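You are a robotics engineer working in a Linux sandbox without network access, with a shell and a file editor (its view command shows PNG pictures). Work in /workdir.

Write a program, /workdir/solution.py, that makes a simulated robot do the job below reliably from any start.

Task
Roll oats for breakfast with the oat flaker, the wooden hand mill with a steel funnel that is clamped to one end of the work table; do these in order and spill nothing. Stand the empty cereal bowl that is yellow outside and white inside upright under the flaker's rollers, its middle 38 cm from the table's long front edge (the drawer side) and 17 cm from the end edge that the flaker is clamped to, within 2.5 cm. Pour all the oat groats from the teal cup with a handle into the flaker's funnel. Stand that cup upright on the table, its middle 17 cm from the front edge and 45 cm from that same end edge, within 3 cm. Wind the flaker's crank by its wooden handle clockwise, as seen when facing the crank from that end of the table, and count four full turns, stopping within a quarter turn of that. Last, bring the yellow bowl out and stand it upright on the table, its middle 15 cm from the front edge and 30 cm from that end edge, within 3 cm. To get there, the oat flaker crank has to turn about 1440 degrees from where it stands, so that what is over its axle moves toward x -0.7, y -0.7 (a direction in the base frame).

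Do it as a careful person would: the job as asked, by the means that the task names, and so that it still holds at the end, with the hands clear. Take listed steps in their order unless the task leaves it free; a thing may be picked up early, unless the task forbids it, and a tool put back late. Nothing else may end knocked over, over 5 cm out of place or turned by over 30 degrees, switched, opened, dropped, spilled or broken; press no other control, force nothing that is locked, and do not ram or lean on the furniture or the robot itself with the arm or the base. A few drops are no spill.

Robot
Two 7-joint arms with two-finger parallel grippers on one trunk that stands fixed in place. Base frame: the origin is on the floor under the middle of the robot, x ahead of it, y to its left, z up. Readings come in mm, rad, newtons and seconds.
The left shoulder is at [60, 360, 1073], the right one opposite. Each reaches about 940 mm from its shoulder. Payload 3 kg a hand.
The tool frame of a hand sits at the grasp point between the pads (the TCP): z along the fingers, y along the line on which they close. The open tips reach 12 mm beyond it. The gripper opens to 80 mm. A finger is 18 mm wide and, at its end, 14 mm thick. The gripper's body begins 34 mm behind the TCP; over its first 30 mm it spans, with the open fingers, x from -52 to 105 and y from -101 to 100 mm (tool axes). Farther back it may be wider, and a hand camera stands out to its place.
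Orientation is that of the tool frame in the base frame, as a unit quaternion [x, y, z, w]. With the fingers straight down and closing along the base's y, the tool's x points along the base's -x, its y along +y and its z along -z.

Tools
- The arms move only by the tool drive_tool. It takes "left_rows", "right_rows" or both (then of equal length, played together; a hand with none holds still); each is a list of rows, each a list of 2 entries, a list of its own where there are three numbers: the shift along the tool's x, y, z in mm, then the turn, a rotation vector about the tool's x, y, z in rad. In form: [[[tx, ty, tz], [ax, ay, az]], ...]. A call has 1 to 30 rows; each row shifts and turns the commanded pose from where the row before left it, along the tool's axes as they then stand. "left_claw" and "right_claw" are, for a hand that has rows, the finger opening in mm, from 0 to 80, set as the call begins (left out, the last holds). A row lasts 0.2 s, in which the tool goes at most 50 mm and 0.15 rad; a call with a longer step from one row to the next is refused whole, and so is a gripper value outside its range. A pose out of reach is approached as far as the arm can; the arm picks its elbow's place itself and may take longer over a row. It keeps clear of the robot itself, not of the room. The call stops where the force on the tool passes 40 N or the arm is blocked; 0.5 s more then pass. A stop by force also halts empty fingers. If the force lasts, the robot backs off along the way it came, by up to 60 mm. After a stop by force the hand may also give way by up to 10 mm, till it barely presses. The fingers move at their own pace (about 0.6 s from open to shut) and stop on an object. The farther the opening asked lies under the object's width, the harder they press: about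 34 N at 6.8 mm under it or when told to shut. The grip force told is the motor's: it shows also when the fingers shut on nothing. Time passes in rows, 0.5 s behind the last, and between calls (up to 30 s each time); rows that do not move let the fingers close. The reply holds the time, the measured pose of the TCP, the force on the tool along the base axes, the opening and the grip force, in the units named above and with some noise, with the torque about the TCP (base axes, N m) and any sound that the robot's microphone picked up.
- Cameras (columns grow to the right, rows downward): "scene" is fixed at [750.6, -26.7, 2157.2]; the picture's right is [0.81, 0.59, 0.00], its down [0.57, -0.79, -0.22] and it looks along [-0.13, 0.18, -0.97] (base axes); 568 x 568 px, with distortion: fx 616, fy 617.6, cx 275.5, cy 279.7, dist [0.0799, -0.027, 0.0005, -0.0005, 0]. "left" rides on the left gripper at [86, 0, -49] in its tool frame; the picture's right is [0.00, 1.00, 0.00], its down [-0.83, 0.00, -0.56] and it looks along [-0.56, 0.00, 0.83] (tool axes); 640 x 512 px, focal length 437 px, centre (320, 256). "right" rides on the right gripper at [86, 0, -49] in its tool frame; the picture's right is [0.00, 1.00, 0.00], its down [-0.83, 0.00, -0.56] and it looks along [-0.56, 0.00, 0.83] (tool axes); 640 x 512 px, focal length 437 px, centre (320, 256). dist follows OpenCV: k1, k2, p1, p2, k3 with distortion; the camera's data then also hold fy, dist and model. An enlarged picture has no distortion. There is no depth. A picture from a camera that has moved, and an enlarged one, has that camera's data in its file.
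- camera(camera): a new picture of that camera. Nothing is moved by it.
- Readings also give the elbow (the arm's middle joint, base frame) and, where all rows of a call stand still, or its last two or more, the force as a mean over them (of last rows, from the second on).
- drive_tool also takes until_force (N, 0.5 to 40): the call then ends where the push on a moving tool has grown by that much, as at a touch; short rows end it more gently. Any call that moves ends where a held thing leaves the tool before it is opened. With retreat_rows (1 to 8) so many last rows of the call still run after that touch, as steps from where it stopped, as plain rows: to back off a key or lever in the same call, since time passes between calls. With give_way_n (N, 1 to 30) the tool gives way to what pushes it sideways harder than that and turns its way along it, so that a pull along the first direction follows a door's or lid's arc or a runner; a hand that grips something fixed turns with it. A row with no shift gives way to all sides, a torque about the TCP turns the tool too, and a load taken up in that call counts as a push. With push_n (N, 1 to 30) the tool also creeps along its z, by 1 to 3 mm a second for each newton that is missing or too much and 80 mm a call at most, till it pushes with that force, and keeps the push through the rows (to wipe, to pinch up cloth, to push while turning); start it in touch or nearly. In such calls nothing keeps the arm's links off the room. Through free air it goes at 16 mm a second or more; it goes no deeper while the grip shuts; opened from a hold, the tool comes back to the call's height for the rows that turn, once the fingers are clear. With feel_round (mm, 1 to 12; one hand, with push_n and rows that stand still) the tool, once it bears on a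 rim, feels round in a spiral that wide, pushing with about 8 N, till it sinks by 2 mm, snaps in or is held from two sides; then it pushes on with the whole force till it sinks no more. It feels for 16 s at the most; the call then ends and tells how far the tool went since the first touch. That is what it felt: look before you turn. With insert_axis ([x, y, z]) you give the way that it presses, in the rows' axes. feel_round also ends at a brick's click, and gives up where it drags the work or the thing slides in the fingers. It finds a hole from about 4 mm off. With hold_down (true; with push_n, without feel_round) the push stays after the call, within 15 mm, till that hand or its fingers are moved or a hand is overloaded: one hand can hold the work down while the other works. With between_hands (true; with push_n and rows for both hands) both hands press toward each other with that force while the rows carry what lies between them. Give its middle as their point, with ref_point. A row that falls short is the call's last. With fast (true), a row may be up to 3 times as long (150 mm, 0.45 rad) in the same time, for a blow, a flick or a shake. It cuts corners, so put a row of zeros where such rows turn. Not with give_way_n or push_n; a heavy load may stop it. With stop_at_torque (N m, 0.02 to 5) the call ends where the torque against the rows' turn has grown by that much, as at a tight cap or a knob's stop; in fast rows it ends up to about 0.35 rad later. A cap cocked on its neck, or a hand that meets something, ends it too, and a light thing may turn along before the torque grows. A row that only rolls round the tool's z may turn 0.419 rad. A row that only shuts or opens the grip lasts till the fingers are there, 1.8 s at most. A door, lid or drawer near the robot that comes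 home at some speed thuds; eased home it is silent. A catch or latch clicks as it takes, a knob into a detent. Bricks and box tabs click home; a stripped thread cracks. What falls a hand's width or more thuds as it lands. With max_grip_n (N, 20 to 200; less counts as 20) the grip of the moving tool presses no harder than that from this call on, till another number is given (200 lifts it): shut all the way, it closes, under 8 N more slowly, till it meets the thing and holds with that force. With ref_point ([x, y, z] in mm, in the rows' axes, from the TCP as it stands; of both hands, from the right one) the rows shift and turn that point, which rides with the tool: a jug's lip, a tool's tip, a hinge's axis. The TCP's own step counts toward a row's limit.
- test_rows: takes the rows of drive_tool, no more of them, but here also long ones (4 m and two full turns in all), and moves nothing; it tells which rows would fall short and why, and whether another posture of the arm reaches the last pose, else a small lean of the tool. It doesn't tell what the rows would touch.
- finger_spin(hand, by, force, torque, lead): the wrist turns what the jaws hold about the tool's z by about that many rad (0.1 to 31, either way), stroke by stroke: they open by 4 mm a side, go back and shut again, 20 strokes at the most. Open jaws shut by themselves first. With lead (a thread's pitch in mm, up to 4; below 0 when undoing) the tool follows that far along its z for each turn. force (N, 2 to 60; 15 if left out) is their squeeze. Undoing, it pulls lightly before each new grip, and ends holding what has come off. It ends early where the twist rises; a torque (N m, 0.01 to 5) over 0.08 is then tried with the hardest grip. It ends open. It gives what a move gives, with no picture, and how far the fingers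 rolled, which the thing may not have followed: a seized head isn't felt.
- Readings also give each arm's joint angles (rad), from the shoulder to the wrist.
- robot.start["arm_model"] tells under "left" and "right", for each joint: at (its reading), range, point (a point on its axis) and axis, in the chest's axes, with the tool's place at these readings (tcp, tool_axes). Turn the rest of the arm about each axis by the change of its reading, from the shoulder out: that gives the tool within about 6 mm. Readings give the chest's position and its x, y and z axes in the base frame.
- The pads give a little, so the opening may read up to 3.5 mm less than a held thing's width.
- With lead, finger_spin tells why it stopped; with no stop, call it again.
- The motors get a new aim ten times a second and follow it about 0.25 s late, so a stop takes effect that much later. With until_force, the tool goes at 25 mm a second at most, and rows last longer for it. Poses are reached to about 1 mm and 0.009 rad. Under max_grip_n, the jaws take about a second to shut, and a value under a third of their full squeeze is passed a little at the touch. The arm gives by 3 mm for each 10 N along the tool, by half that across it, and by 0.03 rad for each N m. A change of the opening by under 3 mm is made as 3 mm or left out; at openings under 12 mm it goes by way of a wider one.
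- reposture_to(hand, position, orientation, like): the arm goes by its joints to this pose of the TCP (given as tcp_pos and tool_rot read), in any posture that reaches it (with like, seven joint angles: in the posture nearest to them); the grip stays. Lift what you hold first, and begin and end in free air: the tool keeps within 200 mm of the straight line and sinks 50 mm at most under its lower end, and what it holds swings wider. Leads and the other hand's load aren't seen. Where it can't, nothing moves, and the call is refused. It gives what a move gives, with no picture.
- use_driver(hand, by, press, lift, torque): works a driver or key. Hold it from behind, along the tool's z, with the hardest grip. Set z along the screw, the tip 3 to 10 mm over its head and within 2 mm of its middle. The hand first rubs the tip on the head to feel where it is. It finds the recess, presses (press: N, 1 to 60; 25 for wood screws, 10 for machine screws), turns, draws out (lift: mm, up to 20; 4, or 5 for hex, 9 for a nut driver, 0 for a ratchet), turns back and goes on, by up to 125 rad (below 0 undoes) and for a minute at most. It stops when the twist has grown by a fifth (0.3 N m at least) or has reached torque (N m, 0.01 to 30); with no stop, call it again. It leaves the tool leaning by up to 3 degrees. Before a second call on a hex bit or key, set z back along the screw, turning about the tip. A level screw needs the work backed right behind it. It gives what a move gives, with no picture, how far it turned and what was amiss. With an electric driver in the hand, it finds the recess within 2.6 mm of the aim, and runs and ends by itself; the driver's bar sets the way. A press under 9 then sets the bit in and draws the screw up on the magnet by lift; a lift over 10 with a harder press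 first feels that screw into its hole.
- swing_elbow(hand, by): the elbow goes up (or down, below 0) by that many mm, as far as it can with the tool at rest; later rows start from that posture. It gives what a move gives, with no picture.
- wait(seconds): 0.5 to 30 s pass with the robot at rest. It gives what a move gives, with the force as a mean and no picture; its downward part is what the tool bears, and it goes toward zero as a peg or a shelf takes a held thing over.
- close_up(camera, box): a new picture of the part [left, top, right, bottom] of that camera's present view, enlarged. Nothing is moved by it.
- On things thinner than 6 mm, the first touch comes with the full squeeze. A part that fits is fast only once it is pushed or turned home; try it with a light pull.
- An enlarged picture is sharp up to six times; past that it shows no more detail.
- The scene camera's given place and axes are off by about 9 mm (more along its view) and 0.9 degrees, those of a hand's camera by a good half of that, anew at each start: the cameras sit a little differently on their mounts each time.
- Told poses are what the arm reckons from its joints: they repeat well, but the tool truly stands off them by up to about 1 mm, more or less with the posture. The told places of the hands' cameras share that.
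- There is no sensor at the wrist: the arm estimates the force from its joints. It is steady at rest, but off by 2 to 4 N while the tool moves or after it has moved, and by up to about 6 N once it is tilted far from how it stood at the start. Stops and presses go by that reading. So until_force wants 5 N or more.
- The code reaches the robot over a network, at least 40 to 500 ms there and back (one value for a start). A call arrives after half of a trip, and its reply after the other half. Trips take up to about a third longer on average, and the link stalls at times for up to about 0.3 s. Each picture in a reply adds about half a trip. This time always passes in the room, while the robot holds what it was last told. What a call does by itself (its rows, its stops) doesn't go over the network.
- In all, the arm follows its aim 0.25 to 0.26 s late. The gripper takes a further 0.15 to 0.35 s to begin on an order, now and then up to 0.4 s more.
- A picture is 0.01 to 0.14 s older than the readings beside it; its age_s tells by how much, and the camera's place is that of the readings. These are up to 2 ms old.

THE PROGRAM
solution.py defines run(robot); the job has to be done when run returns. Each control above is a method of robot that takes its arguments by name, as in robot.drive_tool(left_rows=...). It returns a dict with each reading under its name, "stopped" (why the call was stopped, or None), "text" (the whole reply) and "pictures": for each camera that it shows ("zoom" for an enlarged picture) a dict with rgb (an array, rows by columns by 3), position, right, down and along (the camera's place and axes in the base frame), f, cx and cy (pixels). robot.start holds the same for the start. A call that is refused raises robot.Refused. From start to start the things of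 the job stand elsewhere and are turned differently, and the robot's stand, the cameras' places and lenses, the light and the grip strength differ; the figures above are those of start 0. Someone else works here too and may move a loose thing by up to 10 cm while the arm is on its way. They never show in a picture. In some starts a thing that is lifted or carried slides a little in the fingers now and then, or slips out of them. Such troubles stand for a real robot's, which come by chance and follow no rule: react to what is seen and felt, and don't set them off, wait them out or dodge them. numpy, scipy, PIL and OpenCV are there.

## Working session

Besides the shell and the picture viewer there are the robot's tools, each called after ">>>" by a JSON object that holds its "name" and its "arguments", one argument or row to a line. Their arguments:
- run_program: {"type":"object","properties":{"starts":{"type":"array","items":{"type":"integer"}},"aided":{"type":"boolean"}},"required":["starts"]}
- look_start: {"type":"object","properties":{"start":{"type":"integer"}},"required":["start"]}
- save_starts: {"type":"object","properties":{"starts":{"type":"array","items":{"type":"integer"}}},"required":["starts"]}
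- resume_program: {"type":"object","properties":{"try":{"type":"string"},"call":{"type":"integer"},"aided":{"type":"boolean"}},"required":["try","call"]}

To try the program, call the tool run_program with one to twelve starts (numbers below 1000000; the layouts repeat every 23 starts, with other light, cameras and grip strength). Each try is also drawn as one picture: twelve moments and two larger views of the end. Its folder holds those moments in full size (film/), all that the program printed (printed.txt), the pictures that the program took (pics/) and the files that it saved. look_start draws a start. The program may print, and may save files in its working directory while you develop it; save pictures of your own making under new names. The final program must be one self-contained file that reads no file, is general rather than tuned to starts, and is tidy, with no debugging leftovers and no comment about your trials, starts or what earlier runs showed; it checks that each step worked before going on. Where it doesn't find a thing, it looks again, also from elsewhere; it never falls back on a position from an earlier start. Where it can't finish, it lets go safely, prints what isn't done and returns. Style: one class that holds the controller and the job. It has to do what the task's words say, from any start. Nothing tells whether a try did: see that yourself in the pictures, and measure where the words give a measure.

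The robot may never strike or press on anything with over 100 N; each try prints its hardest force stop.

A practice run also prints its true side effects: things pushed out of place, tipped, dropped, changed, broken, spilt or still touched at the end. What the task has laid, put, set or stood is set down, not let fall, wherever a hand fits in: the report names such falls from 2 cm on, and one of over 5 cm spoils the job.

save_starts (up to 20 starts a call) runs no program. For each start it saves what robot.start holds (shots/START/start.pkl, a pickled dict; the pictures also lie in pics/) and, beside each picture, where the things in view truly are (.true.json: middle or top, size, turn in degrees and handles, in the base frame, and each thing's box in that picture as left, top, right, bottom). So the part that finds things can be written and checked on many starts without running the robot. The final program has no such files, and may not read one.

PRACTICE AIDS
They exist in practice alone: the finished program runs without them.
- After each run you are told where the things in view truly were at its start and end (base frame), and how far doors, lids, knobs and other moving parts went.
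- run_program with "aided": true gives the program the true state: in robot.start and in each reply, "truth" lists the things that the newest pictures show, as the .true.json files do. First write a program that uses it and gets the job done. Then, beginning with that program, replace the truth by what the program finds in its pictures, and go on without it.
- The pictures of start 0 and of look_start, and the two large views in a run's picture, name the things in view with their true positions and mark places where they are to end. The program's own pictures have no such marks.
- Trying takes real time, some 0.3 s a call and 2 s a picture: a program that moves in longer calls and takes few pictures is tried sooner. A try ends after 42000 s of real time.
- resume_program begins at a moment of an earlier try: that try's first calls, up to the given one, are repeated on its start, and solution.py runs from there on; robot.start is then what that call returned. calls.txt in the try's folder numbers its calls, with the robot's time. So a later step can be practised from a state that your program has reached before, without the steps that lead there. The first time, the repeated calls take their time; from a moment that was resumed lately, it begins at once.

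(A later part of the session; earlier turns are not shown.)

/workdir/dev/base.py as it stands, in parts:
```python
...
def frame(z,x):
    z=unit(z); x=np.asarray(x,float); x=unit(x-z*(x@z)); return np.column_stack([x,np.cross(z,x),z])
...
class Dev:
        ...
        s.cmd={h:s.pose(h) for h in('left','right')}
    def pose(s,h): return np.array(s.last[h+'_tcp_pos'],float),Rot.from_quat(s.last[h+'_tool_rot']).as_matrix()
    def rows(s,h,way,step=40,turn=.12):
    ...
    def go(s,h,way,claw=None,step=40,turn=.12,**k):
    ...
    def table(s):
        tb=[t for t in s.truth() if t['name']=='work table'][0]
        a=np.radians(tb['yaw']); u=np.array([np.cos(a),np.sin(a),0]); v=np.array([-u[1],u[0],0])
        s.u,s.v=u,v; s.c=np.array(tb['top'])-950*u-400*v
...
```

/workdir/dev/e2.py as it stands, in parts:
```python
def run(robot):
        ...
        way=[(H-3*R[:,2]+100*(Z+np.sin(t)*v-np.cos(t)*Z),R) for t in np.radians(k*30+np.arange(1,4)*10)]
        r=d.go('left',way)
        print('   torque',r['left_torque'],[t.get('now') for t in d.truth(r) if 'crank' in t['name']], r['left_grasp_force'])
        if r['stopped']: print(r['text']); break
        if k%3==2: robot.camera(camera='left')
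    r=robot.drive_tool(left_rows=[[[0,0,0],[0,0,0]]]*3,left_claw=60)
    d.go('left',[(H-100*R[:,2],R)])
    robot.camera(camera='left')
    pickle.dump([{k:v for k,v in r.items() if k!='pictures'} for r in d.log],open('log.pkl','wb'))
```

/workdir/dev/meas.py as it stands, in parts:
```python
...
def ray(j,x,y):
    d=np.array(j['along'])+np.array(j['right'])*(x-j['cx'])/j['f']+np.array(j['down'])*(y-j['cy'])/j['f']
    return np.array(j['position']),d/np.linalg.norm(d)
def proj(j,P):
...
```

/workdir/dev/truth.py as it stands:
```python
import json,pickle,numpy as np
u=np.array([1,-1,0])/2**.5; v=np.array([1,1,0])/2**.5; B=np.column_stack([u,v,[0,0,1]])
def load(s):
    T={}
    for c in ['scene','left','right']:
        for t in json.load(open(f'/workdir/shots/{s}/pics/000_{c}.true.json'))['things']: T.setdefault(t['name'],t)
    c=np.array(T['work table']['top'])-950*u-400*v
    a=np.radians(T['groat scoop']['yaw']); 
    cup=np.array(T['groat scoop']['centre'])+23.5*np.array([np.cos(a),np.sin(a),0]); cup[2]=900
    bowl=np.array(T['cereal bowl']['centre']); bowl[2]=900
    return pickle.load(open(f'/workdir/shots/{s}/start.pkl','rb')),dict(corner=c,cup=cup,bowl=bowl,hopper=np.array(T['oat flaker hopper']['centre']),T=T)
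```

View /tmp/a.png

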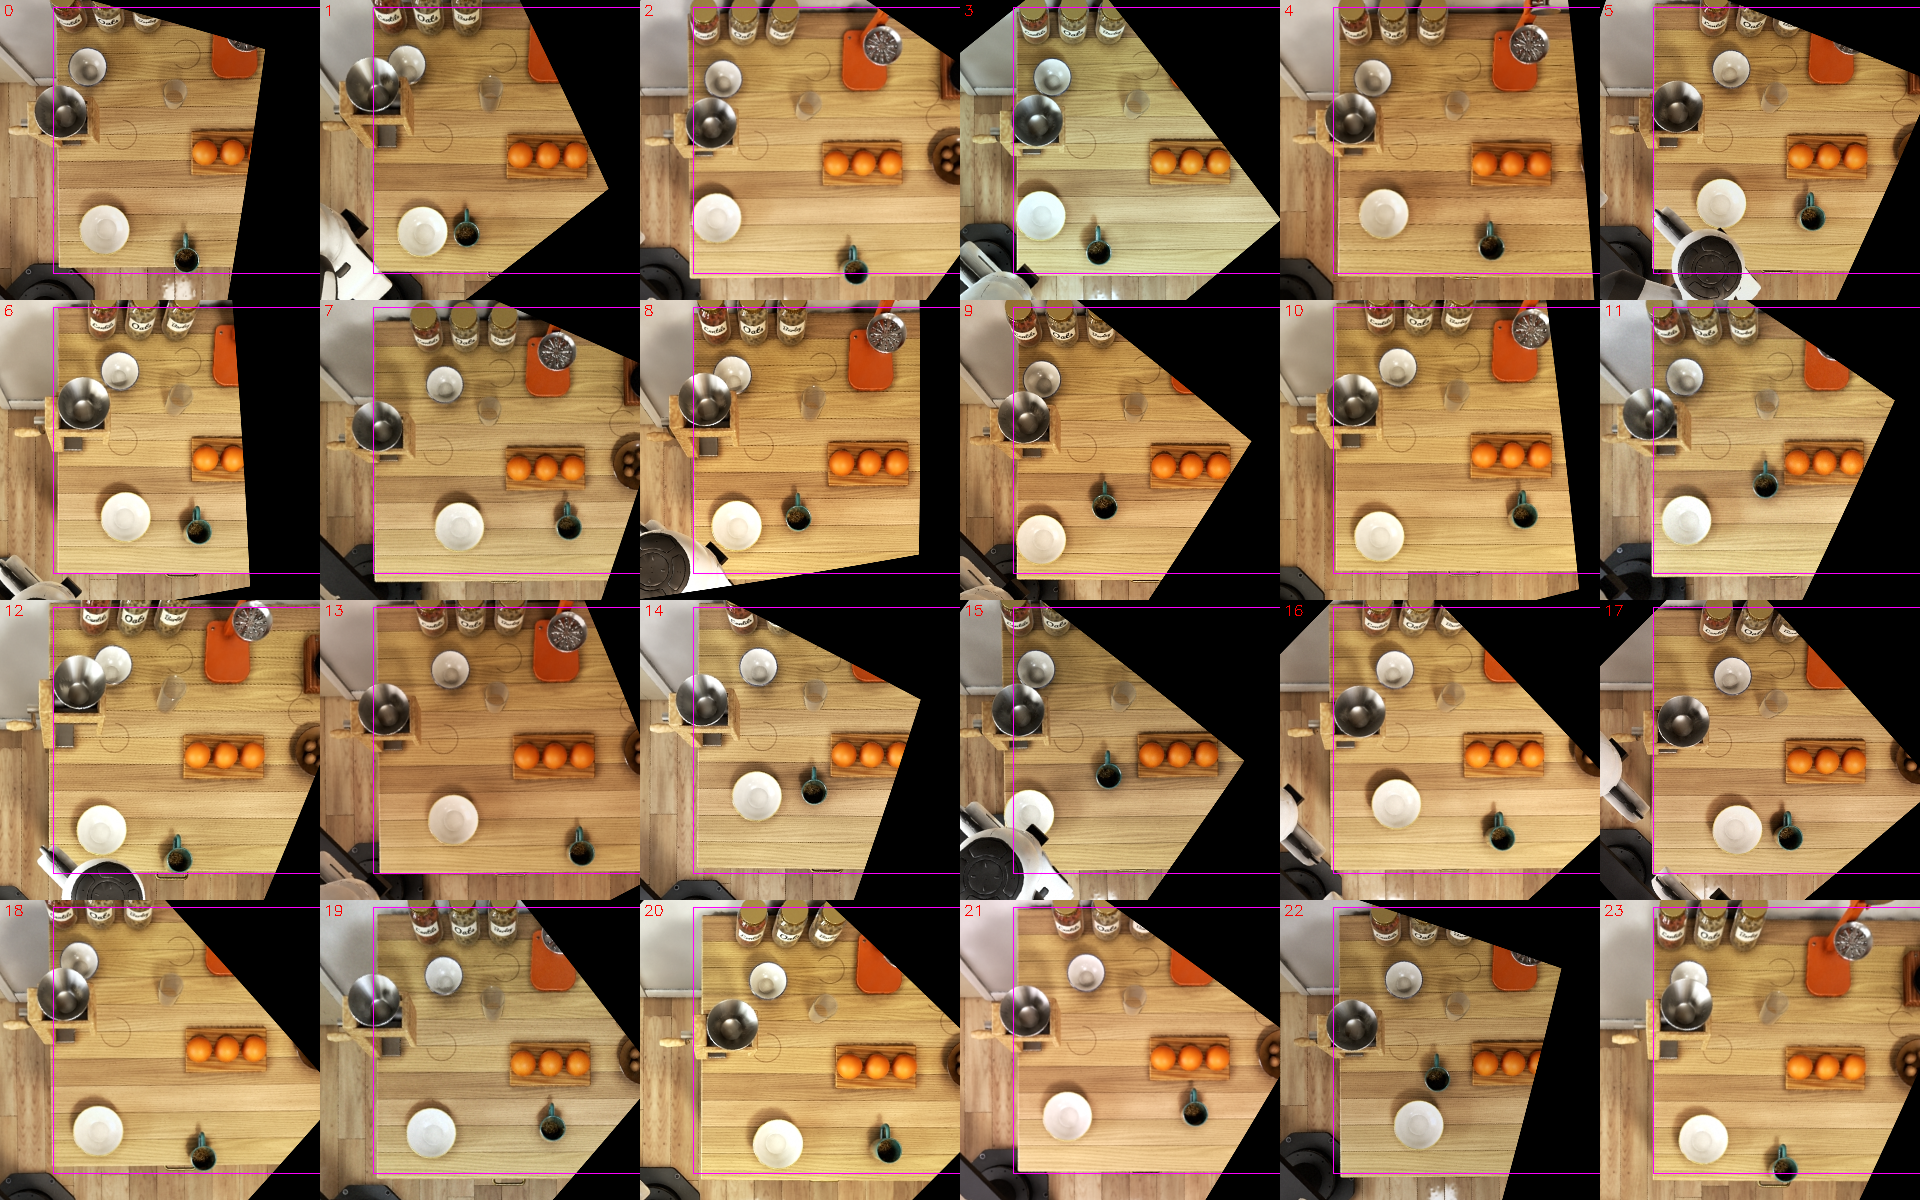

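```bash
cd /workdir; cat > dev/fing.py <<'E'
import sys; sys.path.insert(0,'/workdir/dev')
from truth import *
import cv2
from scipy.spatial.transform import Rotation as Rot
from scipy.ndimage import map_coordinates
from scipy.optimize import least_squares
def tool(d,h): return np.array(d[h+'_tcp_pos']),Rot.from_quat(d[h+'_tool_rot']).as_matrix()
rel=[]
for s in range(40):
    d,t=load(s)
    for h in('left','right'):
        p,R=tool(d,h); c=d['pictures'][h]
        rel.append(np.r_[R.T@(c['position']-p),R.T@c['along'],R.T@c['right']])
rel=np.array(rel); print(rel.mean(0).round(3),rel.std(0).round(3))
C=rel.mean(0)[:3]; al=rel.mean(0)[3:6]; ri=np.array([0,1,0.]); dn=np.cross(al,ri)
def proj(P):
    q=P-C; z=q@al; return np.stack([320+436.8*(q@ri)/z,256+436.8*(q@dn)/z],-1)
def edge(g,a,b,sign,w):
    t=np.linspace(.15,.85,12)[:,None]; P=a+(b-a)*t; T=(b-a)/np.linalg.norm(b-a); n=np.array([-T[1],T[0]])*sign
    o=np.arange(-w,w+.01,.25); S=P[:,None]+o[None,:,None]*n
    ok=(S[:,:,1].max(1)<510)&(S[:,:,0].min(1)>1)&(S[:,:,0].max(1)<638)
    V=map_coordinates(g,[S[...,1]-.5,S[...,0]-.5],order=1,mode='nearest'); G=V[:,8:]-V[:,:-8]; k=G.argmax(1)
    return (P+o[4:-4][k][:,None]*n)[ok]
def line(P):
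    l=cv2.fitLine(P.astype('f4'),cv2.DIST_HUBER,0,.01,.01).ravel(); return np.cross([l[2],l[3],1],[l[2]+l[0],l[3]+l[1],1])
def X(a,b): x=np.cross(a,b); return x[:2]/x[2]
out=[]
for s in range(40):
    d,t=load(s)
    for h in('left','right'):
        g=cv2.cvtColor(d['pictures'][h]['rgb'],cv2.COLOR_RGB2GRAY).astype('f4'); r=[]
        for sg in(-1,1):
            K,A,Rr,I=proj(np.array([[9,sg*50,-5.],[9,sg*50,12],[-9,sg*50,-5],[9,sg*41,12]]))
            best=None
            dx,dy=np.meshgrid(np.arange(-70,71,1.),np.arange(-60,61,1.)); sc=0
            for a,b,si in((K,A,sg),(K,Rr,-sg),(A,I,sg)):
                T=(b-a)/np.linalg.norm(b-a); n=np.array([-T[1],T[0]])*si
                for tt in np.linspace(.1,.7,6):
                    P=a+(b-a)*tt
                    f=lambda Q:cv2.remap(g,(Q[0]+dx).astype('f4'),(Q[1]+dy).astype('f4'),cv2.INTER_LINEAR,borderMode=cv2.BORDER_REPLICATE)
                    sc=sc+np.minimum(f(P+4*n)-f(P-4*n),100)
            k=np.unravel_index(sc.argmax(),sc.shape); o=np.array([dx[k],dy[k]])
            try:
                la=line(edge(g,K+o,A+o,sg,6)); lc=line(edge(g,K+o,K+o+(Rr-K)*.7,-sg,6)); lb=line(edge(g,A+o,I+o,sg,8))
                r+=[*X(la,lc),*X(la,lb),-lc[1]/lc[0]]
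            except Exception as e: r+=[np.nan]*5
        out.append(r)
out=np.array(out); np.set_printoptions(suppress=True,linewidth=200)
print(out[:12].round(1)); print(np.nanmean(out,0).round(2),np.nanstd(out,0).round(1),np.nanmedian(out,0).round(2))
m=np.nanmean(out,0)
for x0 in(8.75,9):
  for px in(((m[5]-m[0])/2,(m[1]+m[6])/2),((m[7]-m[2])/2,(m[3]+m[8])/2)):
    dd=al+ri*px[0]/436.8+dn*(px[1]-256)/436.8; print(x0,C+dd*(x0-C[0])/dd[0])
E
python3 dev/fing.py
```

```text
[ 86.045  -0.118 -49.1    -0.562  -0.      0.827   0.      1.      0.   ] [0.801 0.719 0.418 0.001 0.001 0.001 0.001 0.    0.001]
[[   4.9  499.2   50.   424.2    1.4  575.8  505.   538.8  425.5 -963.8]
 [  40.8  471.7   76.4  405.3    0.7  570.   462.4  534.1  393.6   -0.6]
 [  52.6  469.8   87.2  403.6    0.6  601.3  477.3  564.3  408.5   -0.7]
 [   nan    nan    nan    nan    nan  645.8  489.6  602.2  414.4   -0.6]
 [  24.   493.7   66.6  419.1    0.6  620.3  500.5  576.4  420.5   -1.6]
 [  36.4  461.9   74.8  393.3    0.7  602.5  459.3  563.8  392.2   -0.6]
 [  76.8  449.3  120.   364.2    0.6  545.7  451.3  507.9  377.    -0.6]
 [  59.5  495.6   96.1  419.5    1.1  637.2  498.   592.3  421.9   -0.9]
 [  38.3  462.    77.1  393.5    0.7  564.7  477.2  529.6  401.5   -0.6]
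 [  34.9  477.8   75.7  404.8    0.6  623.2  483.2  579.9  409.6   -0.7]
 [  53.3  449.9   89.9  383.     0.6  573.8  459.1  538.6  389.3   -0.3]
 [  95.6  420.7  135.   347.2    0.5  578.4  421.8  530.9  342.3   -0.5]]
[ 48.61 463.07  87.81 391.37   0.88 589.3  465.03 549.66 391.35 -14.27] [ 23.6  18.8  21.6  18.3   2.1  24.1  18.7  21.2  18.2 113.5] [ 45.29 461.08  85.01 392.94   0.63 582.06 461.51 546.9  391.08  -0.61]
8.75 [ 8.75       49.91332405 -3.88356881]
8.75 [ 8.75       49.8033167  12.55590245]
9 [ 9.         49.75150513 -4.02981576]
9 [ 9.         49.64185359 12.35648421]
```

```bash
cd /workdir; python3 - <<'E'
import sys; sys.path.insert(0,'/workdir/dev')
from truth import *
import cv2
from scipy.spatial.transform import Rotation as Rot
tiles=[]
for s in (0,3,4,13,15,22):
    d,t=load(s)
    for h in('left','right'):
        p=d['pictures'][h]
        U,V=np.meshgrid(np.arange(-100,500,1.5),np.arange(500,-100,-1.5))
        P=t['corner']+U[...,None]*u+V[...,None]*v-p['position']
        z=P@p['along']; x=P@p['right']/z; y=P@p['down']/z
        im=cv2.remap(p['rgb'],(p['cx']+p['f']*x).astype('f4'),(p['cy']+p['f']*y).astype('f4'),cv2.INTER_LINEAR)[:,:,::-1].copy()
        cv2.circle(im,(67,333),2,(255,0,255),-1); cv2.putText(im,str(s)+h,(3,15),0,.5,(0,0,255))
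        tiles.append(im)
cv2.imwrite('/tmp/a.png',np.vstack([np.hstack(tiles[i*4:i*4+4]) for i in range(3)]))
import json
L=pickle.load(open('runs/004_start0/log.pkl','rb'))
import glob
for f in sorted(glob.glob('runs/004_start0/pics/*_left.json')):
    j=json.load(open(f)); best=None
    for r in L:
        p=np.array(r['left_tcp_pos']); R=Rot.from_quat(r['left_tool_rot']).as_matrix(); rel=R.T@(j['position']-p)
        e=np.linalg.norm(rel-[86,0,-49])
        if best is None or e<best[0]: best=(e,rel.round(2),(R.T@j['along']).round(4))
    print(f[-14:],best[1:])
d,t=load(0); p=np.array(d['left_tcp_pos']); R=Rot.from_quat(d['left_tool_rot']).as_matrix(); print(R.T@(d['pictures']['left']['position']-p))
E
```

```text
/000_left.json (array([ 8.76e+01, -5.00e-02, -4.90e+01]), array([-0.5637,  0.    ,  0.826 ]))
/012_left.json (array([ 86.95,  -1.2 , -50.14]), array([-5.633e-01,  4.000e-04,  8.262e-01]))
/014_left.json (array([ 87.33,  -1.01, -50.04]), array([-0.5634, -0.0012,  0.8262]))
/017_left.json (array([ 86.85,  -0.94, -49.42]), array([-5.631e-01, -6.000e-04,  8.263e-01]))
/019_left.json (array([ 86.95,  -1.08, -49.52]), array([-0.5631, -0.0017,  0.8263]))
/024_left.json (array([ 86.83,  -0.66, -50.24]), array([-5.617e-01, -3.000e-04,  8.273e-01]))
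/029_left.json (array([ 86.86,  -0.89, -49.87]), array([-5.625e-01, -4.000e-04,  8.269e-01]))
/034_left.json (array([ 86.9 ,  -0.71, -50.  ]), array([-0.5628, -0.0011,  0.8266]))
/038_left.json (array([ 86.89,  -0.9 , -49.97]), array([-5.635e-01, -6.000e-04,  8.261e-01]))
/042_left.json (array([ 87.57,  -0.45, -50.53]), array([-0.564 , -0.0011,  0.8258]))
[ 8.77007032e+01 -4.84017580e-02 -4.88003516e+01]
```

View /tmp/a.png

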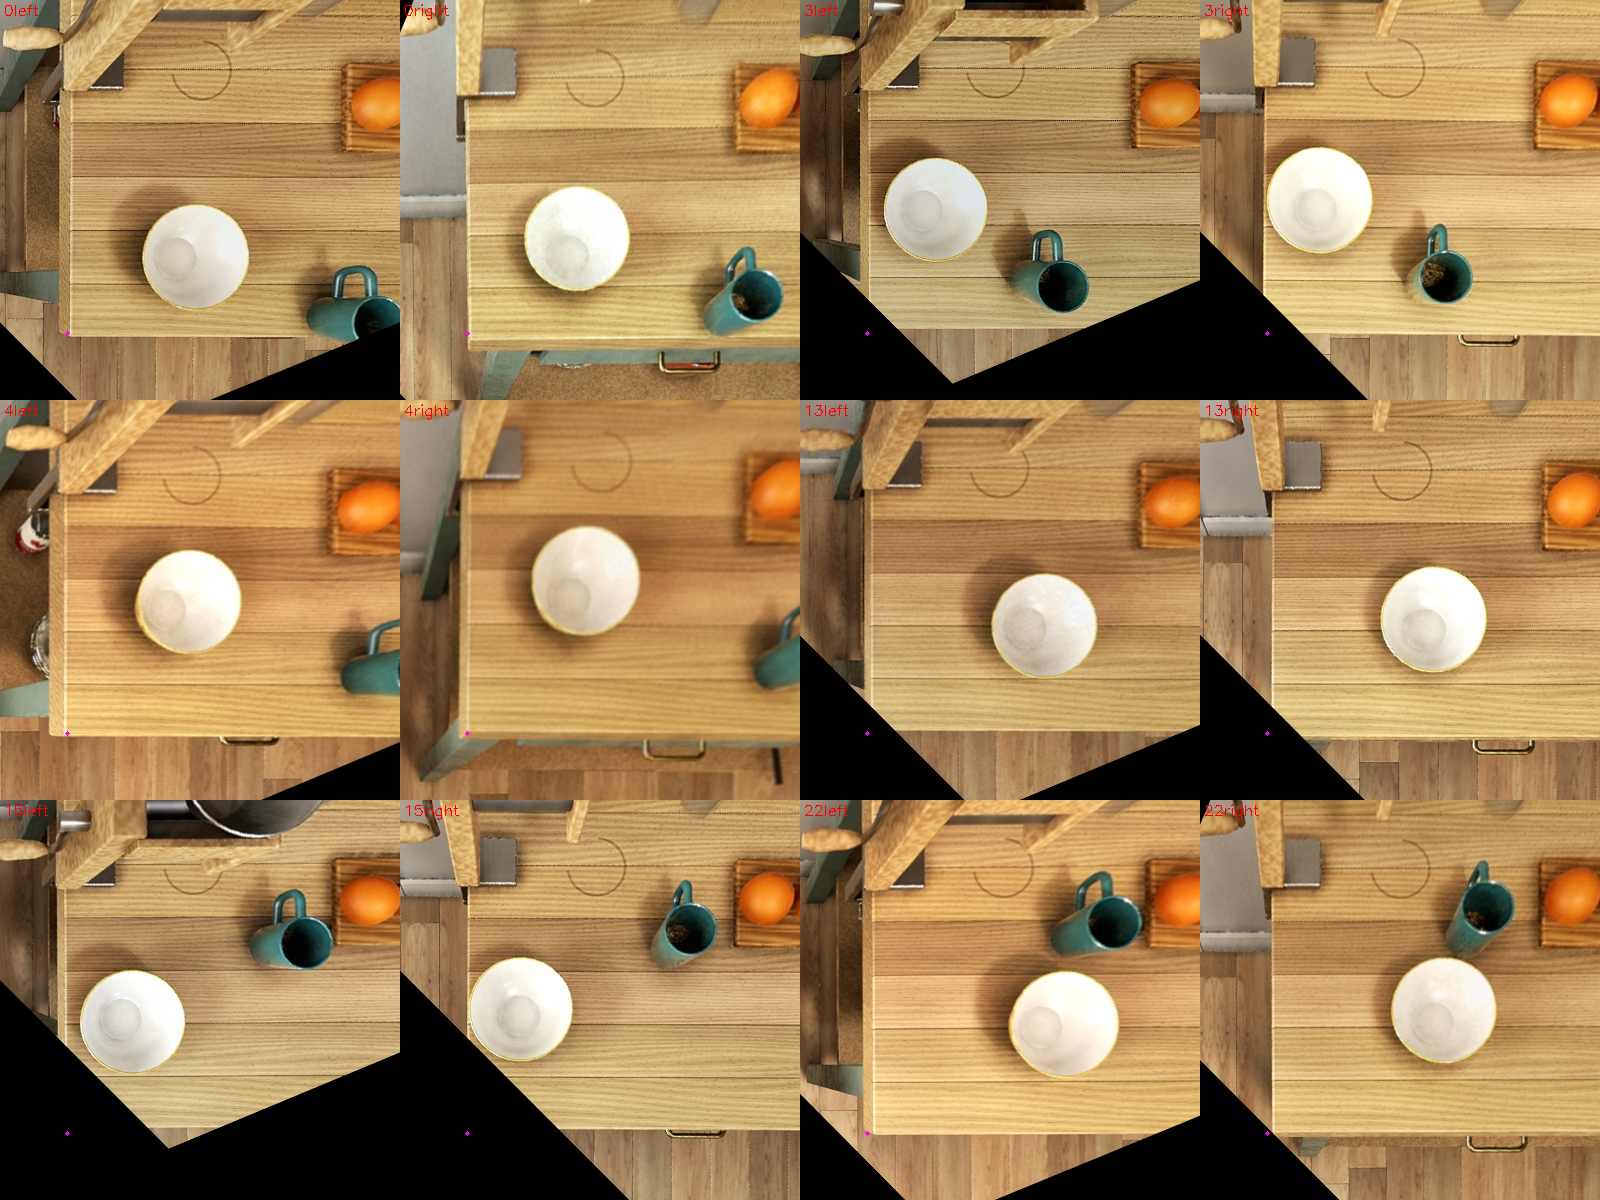

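```bash
cd /workdir; cat > dev/kin.py <<'E'
import numpy as np
from scipy.spatial.transform import Rotation as Rot
def fk(m,q):
    q=np.atleast_2d(q); N=len(q); R=np.tile(np.eye(3),(N,1,1)); t=np.tile([0,0,1073.],(N,1)); P=[];A=[]
    for i in range(7):
        a=np.array(m['axis'][i]); a=a/np.linalg.norm(a); p=np.array(m['point'][i])
        P.append(R@p+t); A.append(R@a)
        R=R@Rot.from_rotvec(np.outer(q[:,i]-m['at'][i],a)).as_matrix(); t=P[-1]-R@p
    tcp=R@np.array(m['tcp'])+t; Rt=R@np.array(m['tool_axes']).T
    P=np.stack(P,1);A=np.stack(A,1)
    J=np.concatenate([np.cross(A,tcp[:,None]-P)/1000,A],2).transpose(0,2,1)
    return tcp,Rt,J,P
E
cat > dev/e3.py <<'E'
def run(robot):
    d=Dev(robot); d.table()
    Z=np.array([0,0,1.]); u,v=d.u,d.v
    d.log.append(robot.start)
    rng=np.random.default_rng(1)
    for h,c in(('right',np.array([500,-330,1300.])),('left',np.array([430,400,1400.]))):
        for k in range(14):
            p=c+rng.uniform(-1,1,3)*[130,130,70]
            az=rng.uniform(-1.0,1.0); e=rng.uniform(.4,1.4)
            z=np.array([np.cos(az)*np.cos(e),np.sin(az)*np.cos(e),-np.sin(e)])
            R=frame(z,-Z if k<7 else -Z)@Rot.from_rotvec([0,0,rng.uniform(-1.3,1.3)]).as_matrix()
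            d.go(h,[(p,R)])
        d.go(h,[(c,frame(-Z,[-1,0,0]))])
    import time
    for h,p,z,x,like in(('right',[450,-300,1200],[.7,0,-.7],Z,None),('right',[450,-300,1200],[.7,0,-.7],-Z,[0.8,0,-.7,2.2,0.5,.8,0]),('right',[300,-420,1400],-Z,[-1,0,0],[0,-.4,0,1.6,0,2,0])):
        k=dict(like=like) if like else {}
        try:
            r=robot.reposture_to(hand=h,position=p,orientation=Rot.from_matrix(frame(z,x)).as_quat().tolist(),**k); print(r['time_s'],r['right_tcp_pos'],r['right_joint angles'],r['stopped'],[l for l in r['text'].split('\n') if not l.startswith(('left_','right_','chest'))])
        except robot.Refused as e: print('refused',e)
    pickle.dump([{k:v for k,v in r.items() if k!='pictures'} for r in d.log],open('log.pkl','wb'))
E
cat dev/base.py dev/e3.py > solution.py
```

```text
(no output)
```

>>> {"name": "run_program", "arguments": {
  "starts": [0],
  "aided": true
}}

```text
start 0: the program ran to its end; ended at 91 s after 33 calls; force stops 0; side effects: none; picture: runs/005_start0/film.png
truly, at the start (base frame, mm): cereal bowl middle [597.0, 35.0, 930.0], turned 152.0 degrees; work table top [1365.0, -332.0, 900.0], turned -45.0 degrees; groat scoop middle [715.0, -176.0, 935.0], turned -135.0 degrees; oat flaker hopper middle [750.0, 283.0, 1171.0], turned -135.0 degrees; oat flaker crank middle [652.0, 379.0, 1014.0], turned to 0.0 degrees (shut 0.0, open 360.0)
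truly, at the end (base frame, mm): cereal bowl middle [597.0, 35.0, 930.0], turned 152.0 degrees; work table top [1365.0, -332.0, 900.0], turned -45.0 degrees; groat scoop middle [715.0, -176.0, 935.0], turned -135.0 degrees; oat flaker hopper middle [750.0, 283.0, 1171.0], turned -135.0 degrees; oat flaker crank middle [652.0, 379.0, 1014.0], turned to 0.0 degrees (shut 0.0, open 360.0)
truly, parts that move: oat flaker crank turns from 0 (shut) to 360 (open) degrees: 0 at the start, 0 to 0 on the way, 0 at the end
, 0.5] w 80.0 []
left t 44.3 at [ 516.   286.4 1445.8] err 0.3 rot err 0.005 q [0.141, -0.545, -0.089, 1.916, 0.422, 1.122, -0.201] F [-1.2, -1.5, -0.9] w 80.0 []
left t 45.9 at [ 479.   315.7 1385.6] err 1.1 rot err 0.005 q [0.337, -0.695, -0.34, 2.147, 0.559, 1.147, -0.874] F [-0.1, -1.6, 0.3] w 80.0 []
left t 49.1 at [ 326.6  434.7 1383.2] err 0.9 rot err 0.005 q [-0.466, -1.045, 0.103, 2.238, 0.061, 1.429, 0.248] F [0.0, -1.2, -1.5] w 80.0 []
left t 51.0 at [ 525.4  433.9 1444.2] err 0.9 rot err 0.002 q [-0.323, -0.443, 0.024, 1.763, 0.367, 1.304, 0.175] F [-0.7, -1.3, -0.6] w 80.0 []
left t 54.8 at [ 558.8  333.4 1366.9] err 1.0 rot err 0.009 q [0.241, -0.485, -0.298, 2.061, 0.656, 1.018, -1.808] F [-0.5, 1.1, 0.0] w 80.0 []
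left t 58.1 at [ 481.2  304.  1383.3] err 0.9 rot err 0.002 q [-0.298, -0.656, 0.258, 2.025, 0.269, 1.26, -0.112] F [-0.5, 1.2, 0.9] w 80.0 []
left t 59.7 at [ 452.3  488.2 1432.5] err 0.8 rot err 0.004 q [-0.312, -0.651, -0.12, 1.983, 0.391, 1.246, -0.375] F [-0.5, -0.1, -0.9] w 80.0 []
left t 61.7 at [ 328.1  322.7 1370.2] err 0.7 rot err 0.007 q [-0.147, -1.272, 0.033, 2.512, 0.438, 1.138, -0.717] F [-1.4, 0.4, 1.1] w 80.0 []
left t 63.8 at [ 552.5  472.3 1441.3] err 1.0 rot err 0.005 q [-0.368, -0.353, 0.155, 1.676, -0.122, 1.269, -0.77] F [-1.1, -0.9, -0.6] w 80.0 []
left t 67.4 at [ 479.5  399.9 1341.9] err 1.1 rot err 0.005 q [-0.456, -0.894, 0.246, 2.489, 0.641, 0.651, 0.398] F [-1.4, 0.9, -1.3] w 80.0 []
left t 69.2 at [ 431.2  474.8 1371.8] err 0.9 rot err 0.006 q [-0.873, -0.895, 0.353, 2.227, 0.314, 1.131, 0.86] F [-0.1, -0.3, -2.3] w 80.0 []
left t 72.4 at [ 550.7  375.1 1371.9] err 0.9 rot err 0.005 q [-0.771, -0.763, 0.634, 2.239, -0.194, 0.644, 0.117] F [-2.2, -1.4, -3.8] w 80.0 []
left t 74.3 at [ 348.8  372.3 1362.6] err 0.3 rot err 0.005 q [-0.264, -1.155, 0.246, 2.424, -0.195, 1.194, -0.627] F [-1.8, -0.1, -1.8] w 80.0 []
left t 76.7 at [ 463.1  450.5 1402.9] err 0.6 rot err 0.005 q [0.344, -0.819, -0.435, 2.131, 0.01, 1.066, -1.614] F [-1.2, -1.0, 0.6] w 80.0 []
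left t 80.1 at [ 429.1  400.8 1400.6] err 1.3 rot err 0.007 q [-0.126, -0.401, 0.01, 1.616, 0.002, 1.927, -0.11] F [-0.8, 0.0, -2.0] w 80.0 []
83.7 [451.0, -300.0, 1199.9] [0.942, -1.129, -0.588, 2.719, -1.136, 0.937, -2.204] None ['time_s: 83.7']
87.9 [450.5, -300.2, 1199.7] [0.173, -0.927, -0.009, 2.815, -0.265, 0.487, 0.351] None ['time_s: 87.9']
90.7 [299.6, -420.3, 1399.9] [-0.281, -0.731, 0.014, 1.847, 0.014, 2.025, -0.265] None ['time_s: 90.7']
```

```bash
cd /workdir; cat > dev/ns.py <<'E'
import sys; sys.path.insert(0,'/workdir/dev')
from kin import *
import pickle
np.set_printoptions(suppress=True,precision=3,linewidth=200)
L=pickle.load(open('runs/005_start0/log.pkl','rb')); M=L[0]['arm_model']
def sim(m,q,p1,R1,fn,n=None):
    p,R,J,_=fk(m,q); p0,R0=p[0],R[0]; rv=Rot.from_matrix(R0.T@R1).as_rotvec()
    n=2*max(1,int(np.ceil(max(np.linalg.norm(p1-p0)/40,np.linalg.norm(rv)/.12)))); q=np.array(q,float)
    for i in range(1,n+1):
        pt=p0+(p1-p0)*i/n; Rt=R0@Rot.from_rotvec(rv*i/n).as_matrix()
        for it in range(3):
            p,R,J,_=fk(m,q); e=np.r_[(pt-p[0])/1000,Rot.from_matrix(Rt@R[0].T).as_rotvec()]
            Ji=np.linalg.pinv(J[0]); dq=Ji@e
            if it==0: dq+=(np.eye(7)-Ji@J[0])@fn(q,m)
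            q=q+dq
    return q
segs=[]
for a,b in zip(L[:-1],L[1:]):
    for h in('left','right'):
        qa,qb=np.array(a[h+'_joint angles']),np.array(b[h+'_joint angles'])
        if abs(qa-qb).max()>.02: segs.append((h,qa,qb,np.array(b[h+'_tcp_pos']),Rot.from_quat(b[h+'_tool_rot']).as_matrix()))
if __name__=='__main__':
  print('fk err',np.array([np.linalg.norm(fk(M[h],qb)[0][0]-p) for h,qa,qb,p,R in segs]))
  for h,qa,qb,p,R in segs:
    q=sim(M[h],qa,p,R,lambda q,m:0*q); print(h[0],qb,qb-q)
E
python3 dev/ns.py
```

```text
fk err [0.609 0.56  0.673 1.066 1.004 0.341 0.279 0.751 0.722 0.507 0.19  0.609 0.418 0.221 0.783 0.433 0.511 0.862 1.047 0.977 0.85  0.718 0.418 0.707 0.884 0.608 0.512 0.639 0.226 1.011]
r [ 0.965 -0.806 -0.627  2.513 -0.016  0.559 -0.771] [-0.002  0.002  0.    -0.001  0.003  0.    -0.002]
r [-0.072 -0.225  0.182  1.796 -0.326  1.365  1.187] [-0.033 -0.001  0.027 -0.     0.007 -0.003 -0.008]
r [ 0.229 -0.92   0.047  2.707 -0.684  0.447  0.6  ] [ 0.013  0.    -0.012 -0.002 -0.018  0.007  0.01 ]
r [-0.187 -0.937  0.127  2.409 -0.143  1.025  1.646] [-0.003 -0.    -0.001  0.     0.003  0.    -0.003]
r [-0.895 -0.665  0.934  2.21   0.     0.457  1.848] [-0.315 -0.185  0.245  0.019  0.487 -0.055 -0.336]
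r [-0.035 -0.569 -0.197  2.14   0.3    1.164  0.244] [ 0.     0.    -0.    -0.    -0.002 -0.     0.001]
r [-0.531 -1.073  0.499  2.363  0.103  1.363  1.616] [ 0.002  0.001 -0.    -0.    -0.002  0.001  0.001]
r [-0.141 -0.62   0.035  2.197  0.133  0.908  0.482] [ 0.003 -0.    -0.003 -0.001 -0.002  0.     0.001]
r [ 0.248 -1.07   0.     2.648  0.45   0.653  0.234] [-0.    -0.001  0.001  0.002  0.001  0.     0.001]
r [ 0.436 -0.73  -0.457  1.99  -0.112  1.59  -0.766] [-0.016  0.004  0.007  0.001  0.007 -0.001 -0.007]
r [ 0.469 -0.768 -0.506  2.098 -0.215  1.428 -0.976] [-0.003  0.001  0.001  0.     0.002 -0.001 -0.003]
r [ 0.654 -1.073 -0.457  2.506  0.243  0.817 -0.827] [ 0.002  0.002 -0.001 -0.002 -0.003  0.002  0.002]
r [-1.206 -0.52   1.042  1.785  0.099  1.271  1.883] [ 0.011  0.011 -0.003 -0.001 -0.013 -0.001  0.009]
r [-0.564 -0.305  0.75   1.761 -0.047  1.29  -0.044] [ 0.017  0.008 -0.012 -0.003 -0.008  0.003  0.006]
r [-0.609 -0.405  0.513  1.838  0.194  1.651 -0.117] [-0.021 -0.006  0.013  0.001  0.007 -0.001 -0.006]
l [ 0.141 -0.545 -0.089  1.916  0.422  1.122 -0.201] [ 0.001  0.    -0.     0.    -0.002 -0.001  0.002]
l [ 0.337 -0.695 -0.34   2.147  0.559  1.147 -0.874] [ 0.001 -0.001  0.     0.001 -0.002 -0.     0.003]
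l [-0.466 -1.045  0.103  2.238  0.061  1.429  0.248] [ 0.011  0.002 -0.002  0.001 -0.008 -0.001  0.007]
l [-0.323 -0.443  0.024  1.763  0.367  1.304  0.175] [-0.006  0.     0.003  0.002  0.003  0.     0.001]
l [ 0.241 -0.485 -0.298  2.061  0.656  1.018 -1.808] [-0.011  0.003  0.009 -0.001  0.007  0.003 -0.002]
l [-0.298 -0.656  0.258  2.025  0.269  1.26  -0.112] [ 0.019  0.003 -0.01   0.003 -0.013 -0.005  0.009]
l [-0.312 -0.651 -0.12   1.983  0.391  1.246 -0.375] [-0.002  0.     0.002  0.001 -0.     0.001 -0.   ]
l [-0.147 -1.272  0.033  2.512  0.438  1.138 -0.717] [-0.018  0.002  0.005 -0.003  0.016  0.008 -0.013]
l [-0.368 -0.353  0.155  1.676 -0.122  1.269 -0.77 ] [ 0.035  0.001 -0.026  0.    -0.013  0.003  0.01 ]
l [-0.456 -0.894  0.246  2.489  0.641  0.651  0.398] [-0.012 -0.003  0.007  0.001  0.015  0.006 -0.01 ]
l [-0.873 -0.895  0.353  2.227  0.314  1.131  0.86 ] [-0.006 -0.     0.003 -0.001  0.004  0.003 -0.004]
l [-0.771 -0.763  0.634  2.239 -0.194  0.644  0.117] [ 0.001  0.     0.    -0.001 -0.002  0.001  0.001]
l [-0.264 -1.155  0.246  2.424 -0.195  1.194 -0.627] [ 0.002  0.001 -0.001  0.    -0.002  0.     0.002]
l [ 0.344 -0.819 -0.435  2.131  0.01   1.066 -1.614] [-0.008  0.004  0.004 -0.001  0.008  0.001 -0.006]
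l [-0.126 -0.401  0.01   1.616  0.002  1.927 -0.11 ] [ 0.004  0.002 -0.004 -0.001 -0.002  0.002  0.   ]
```

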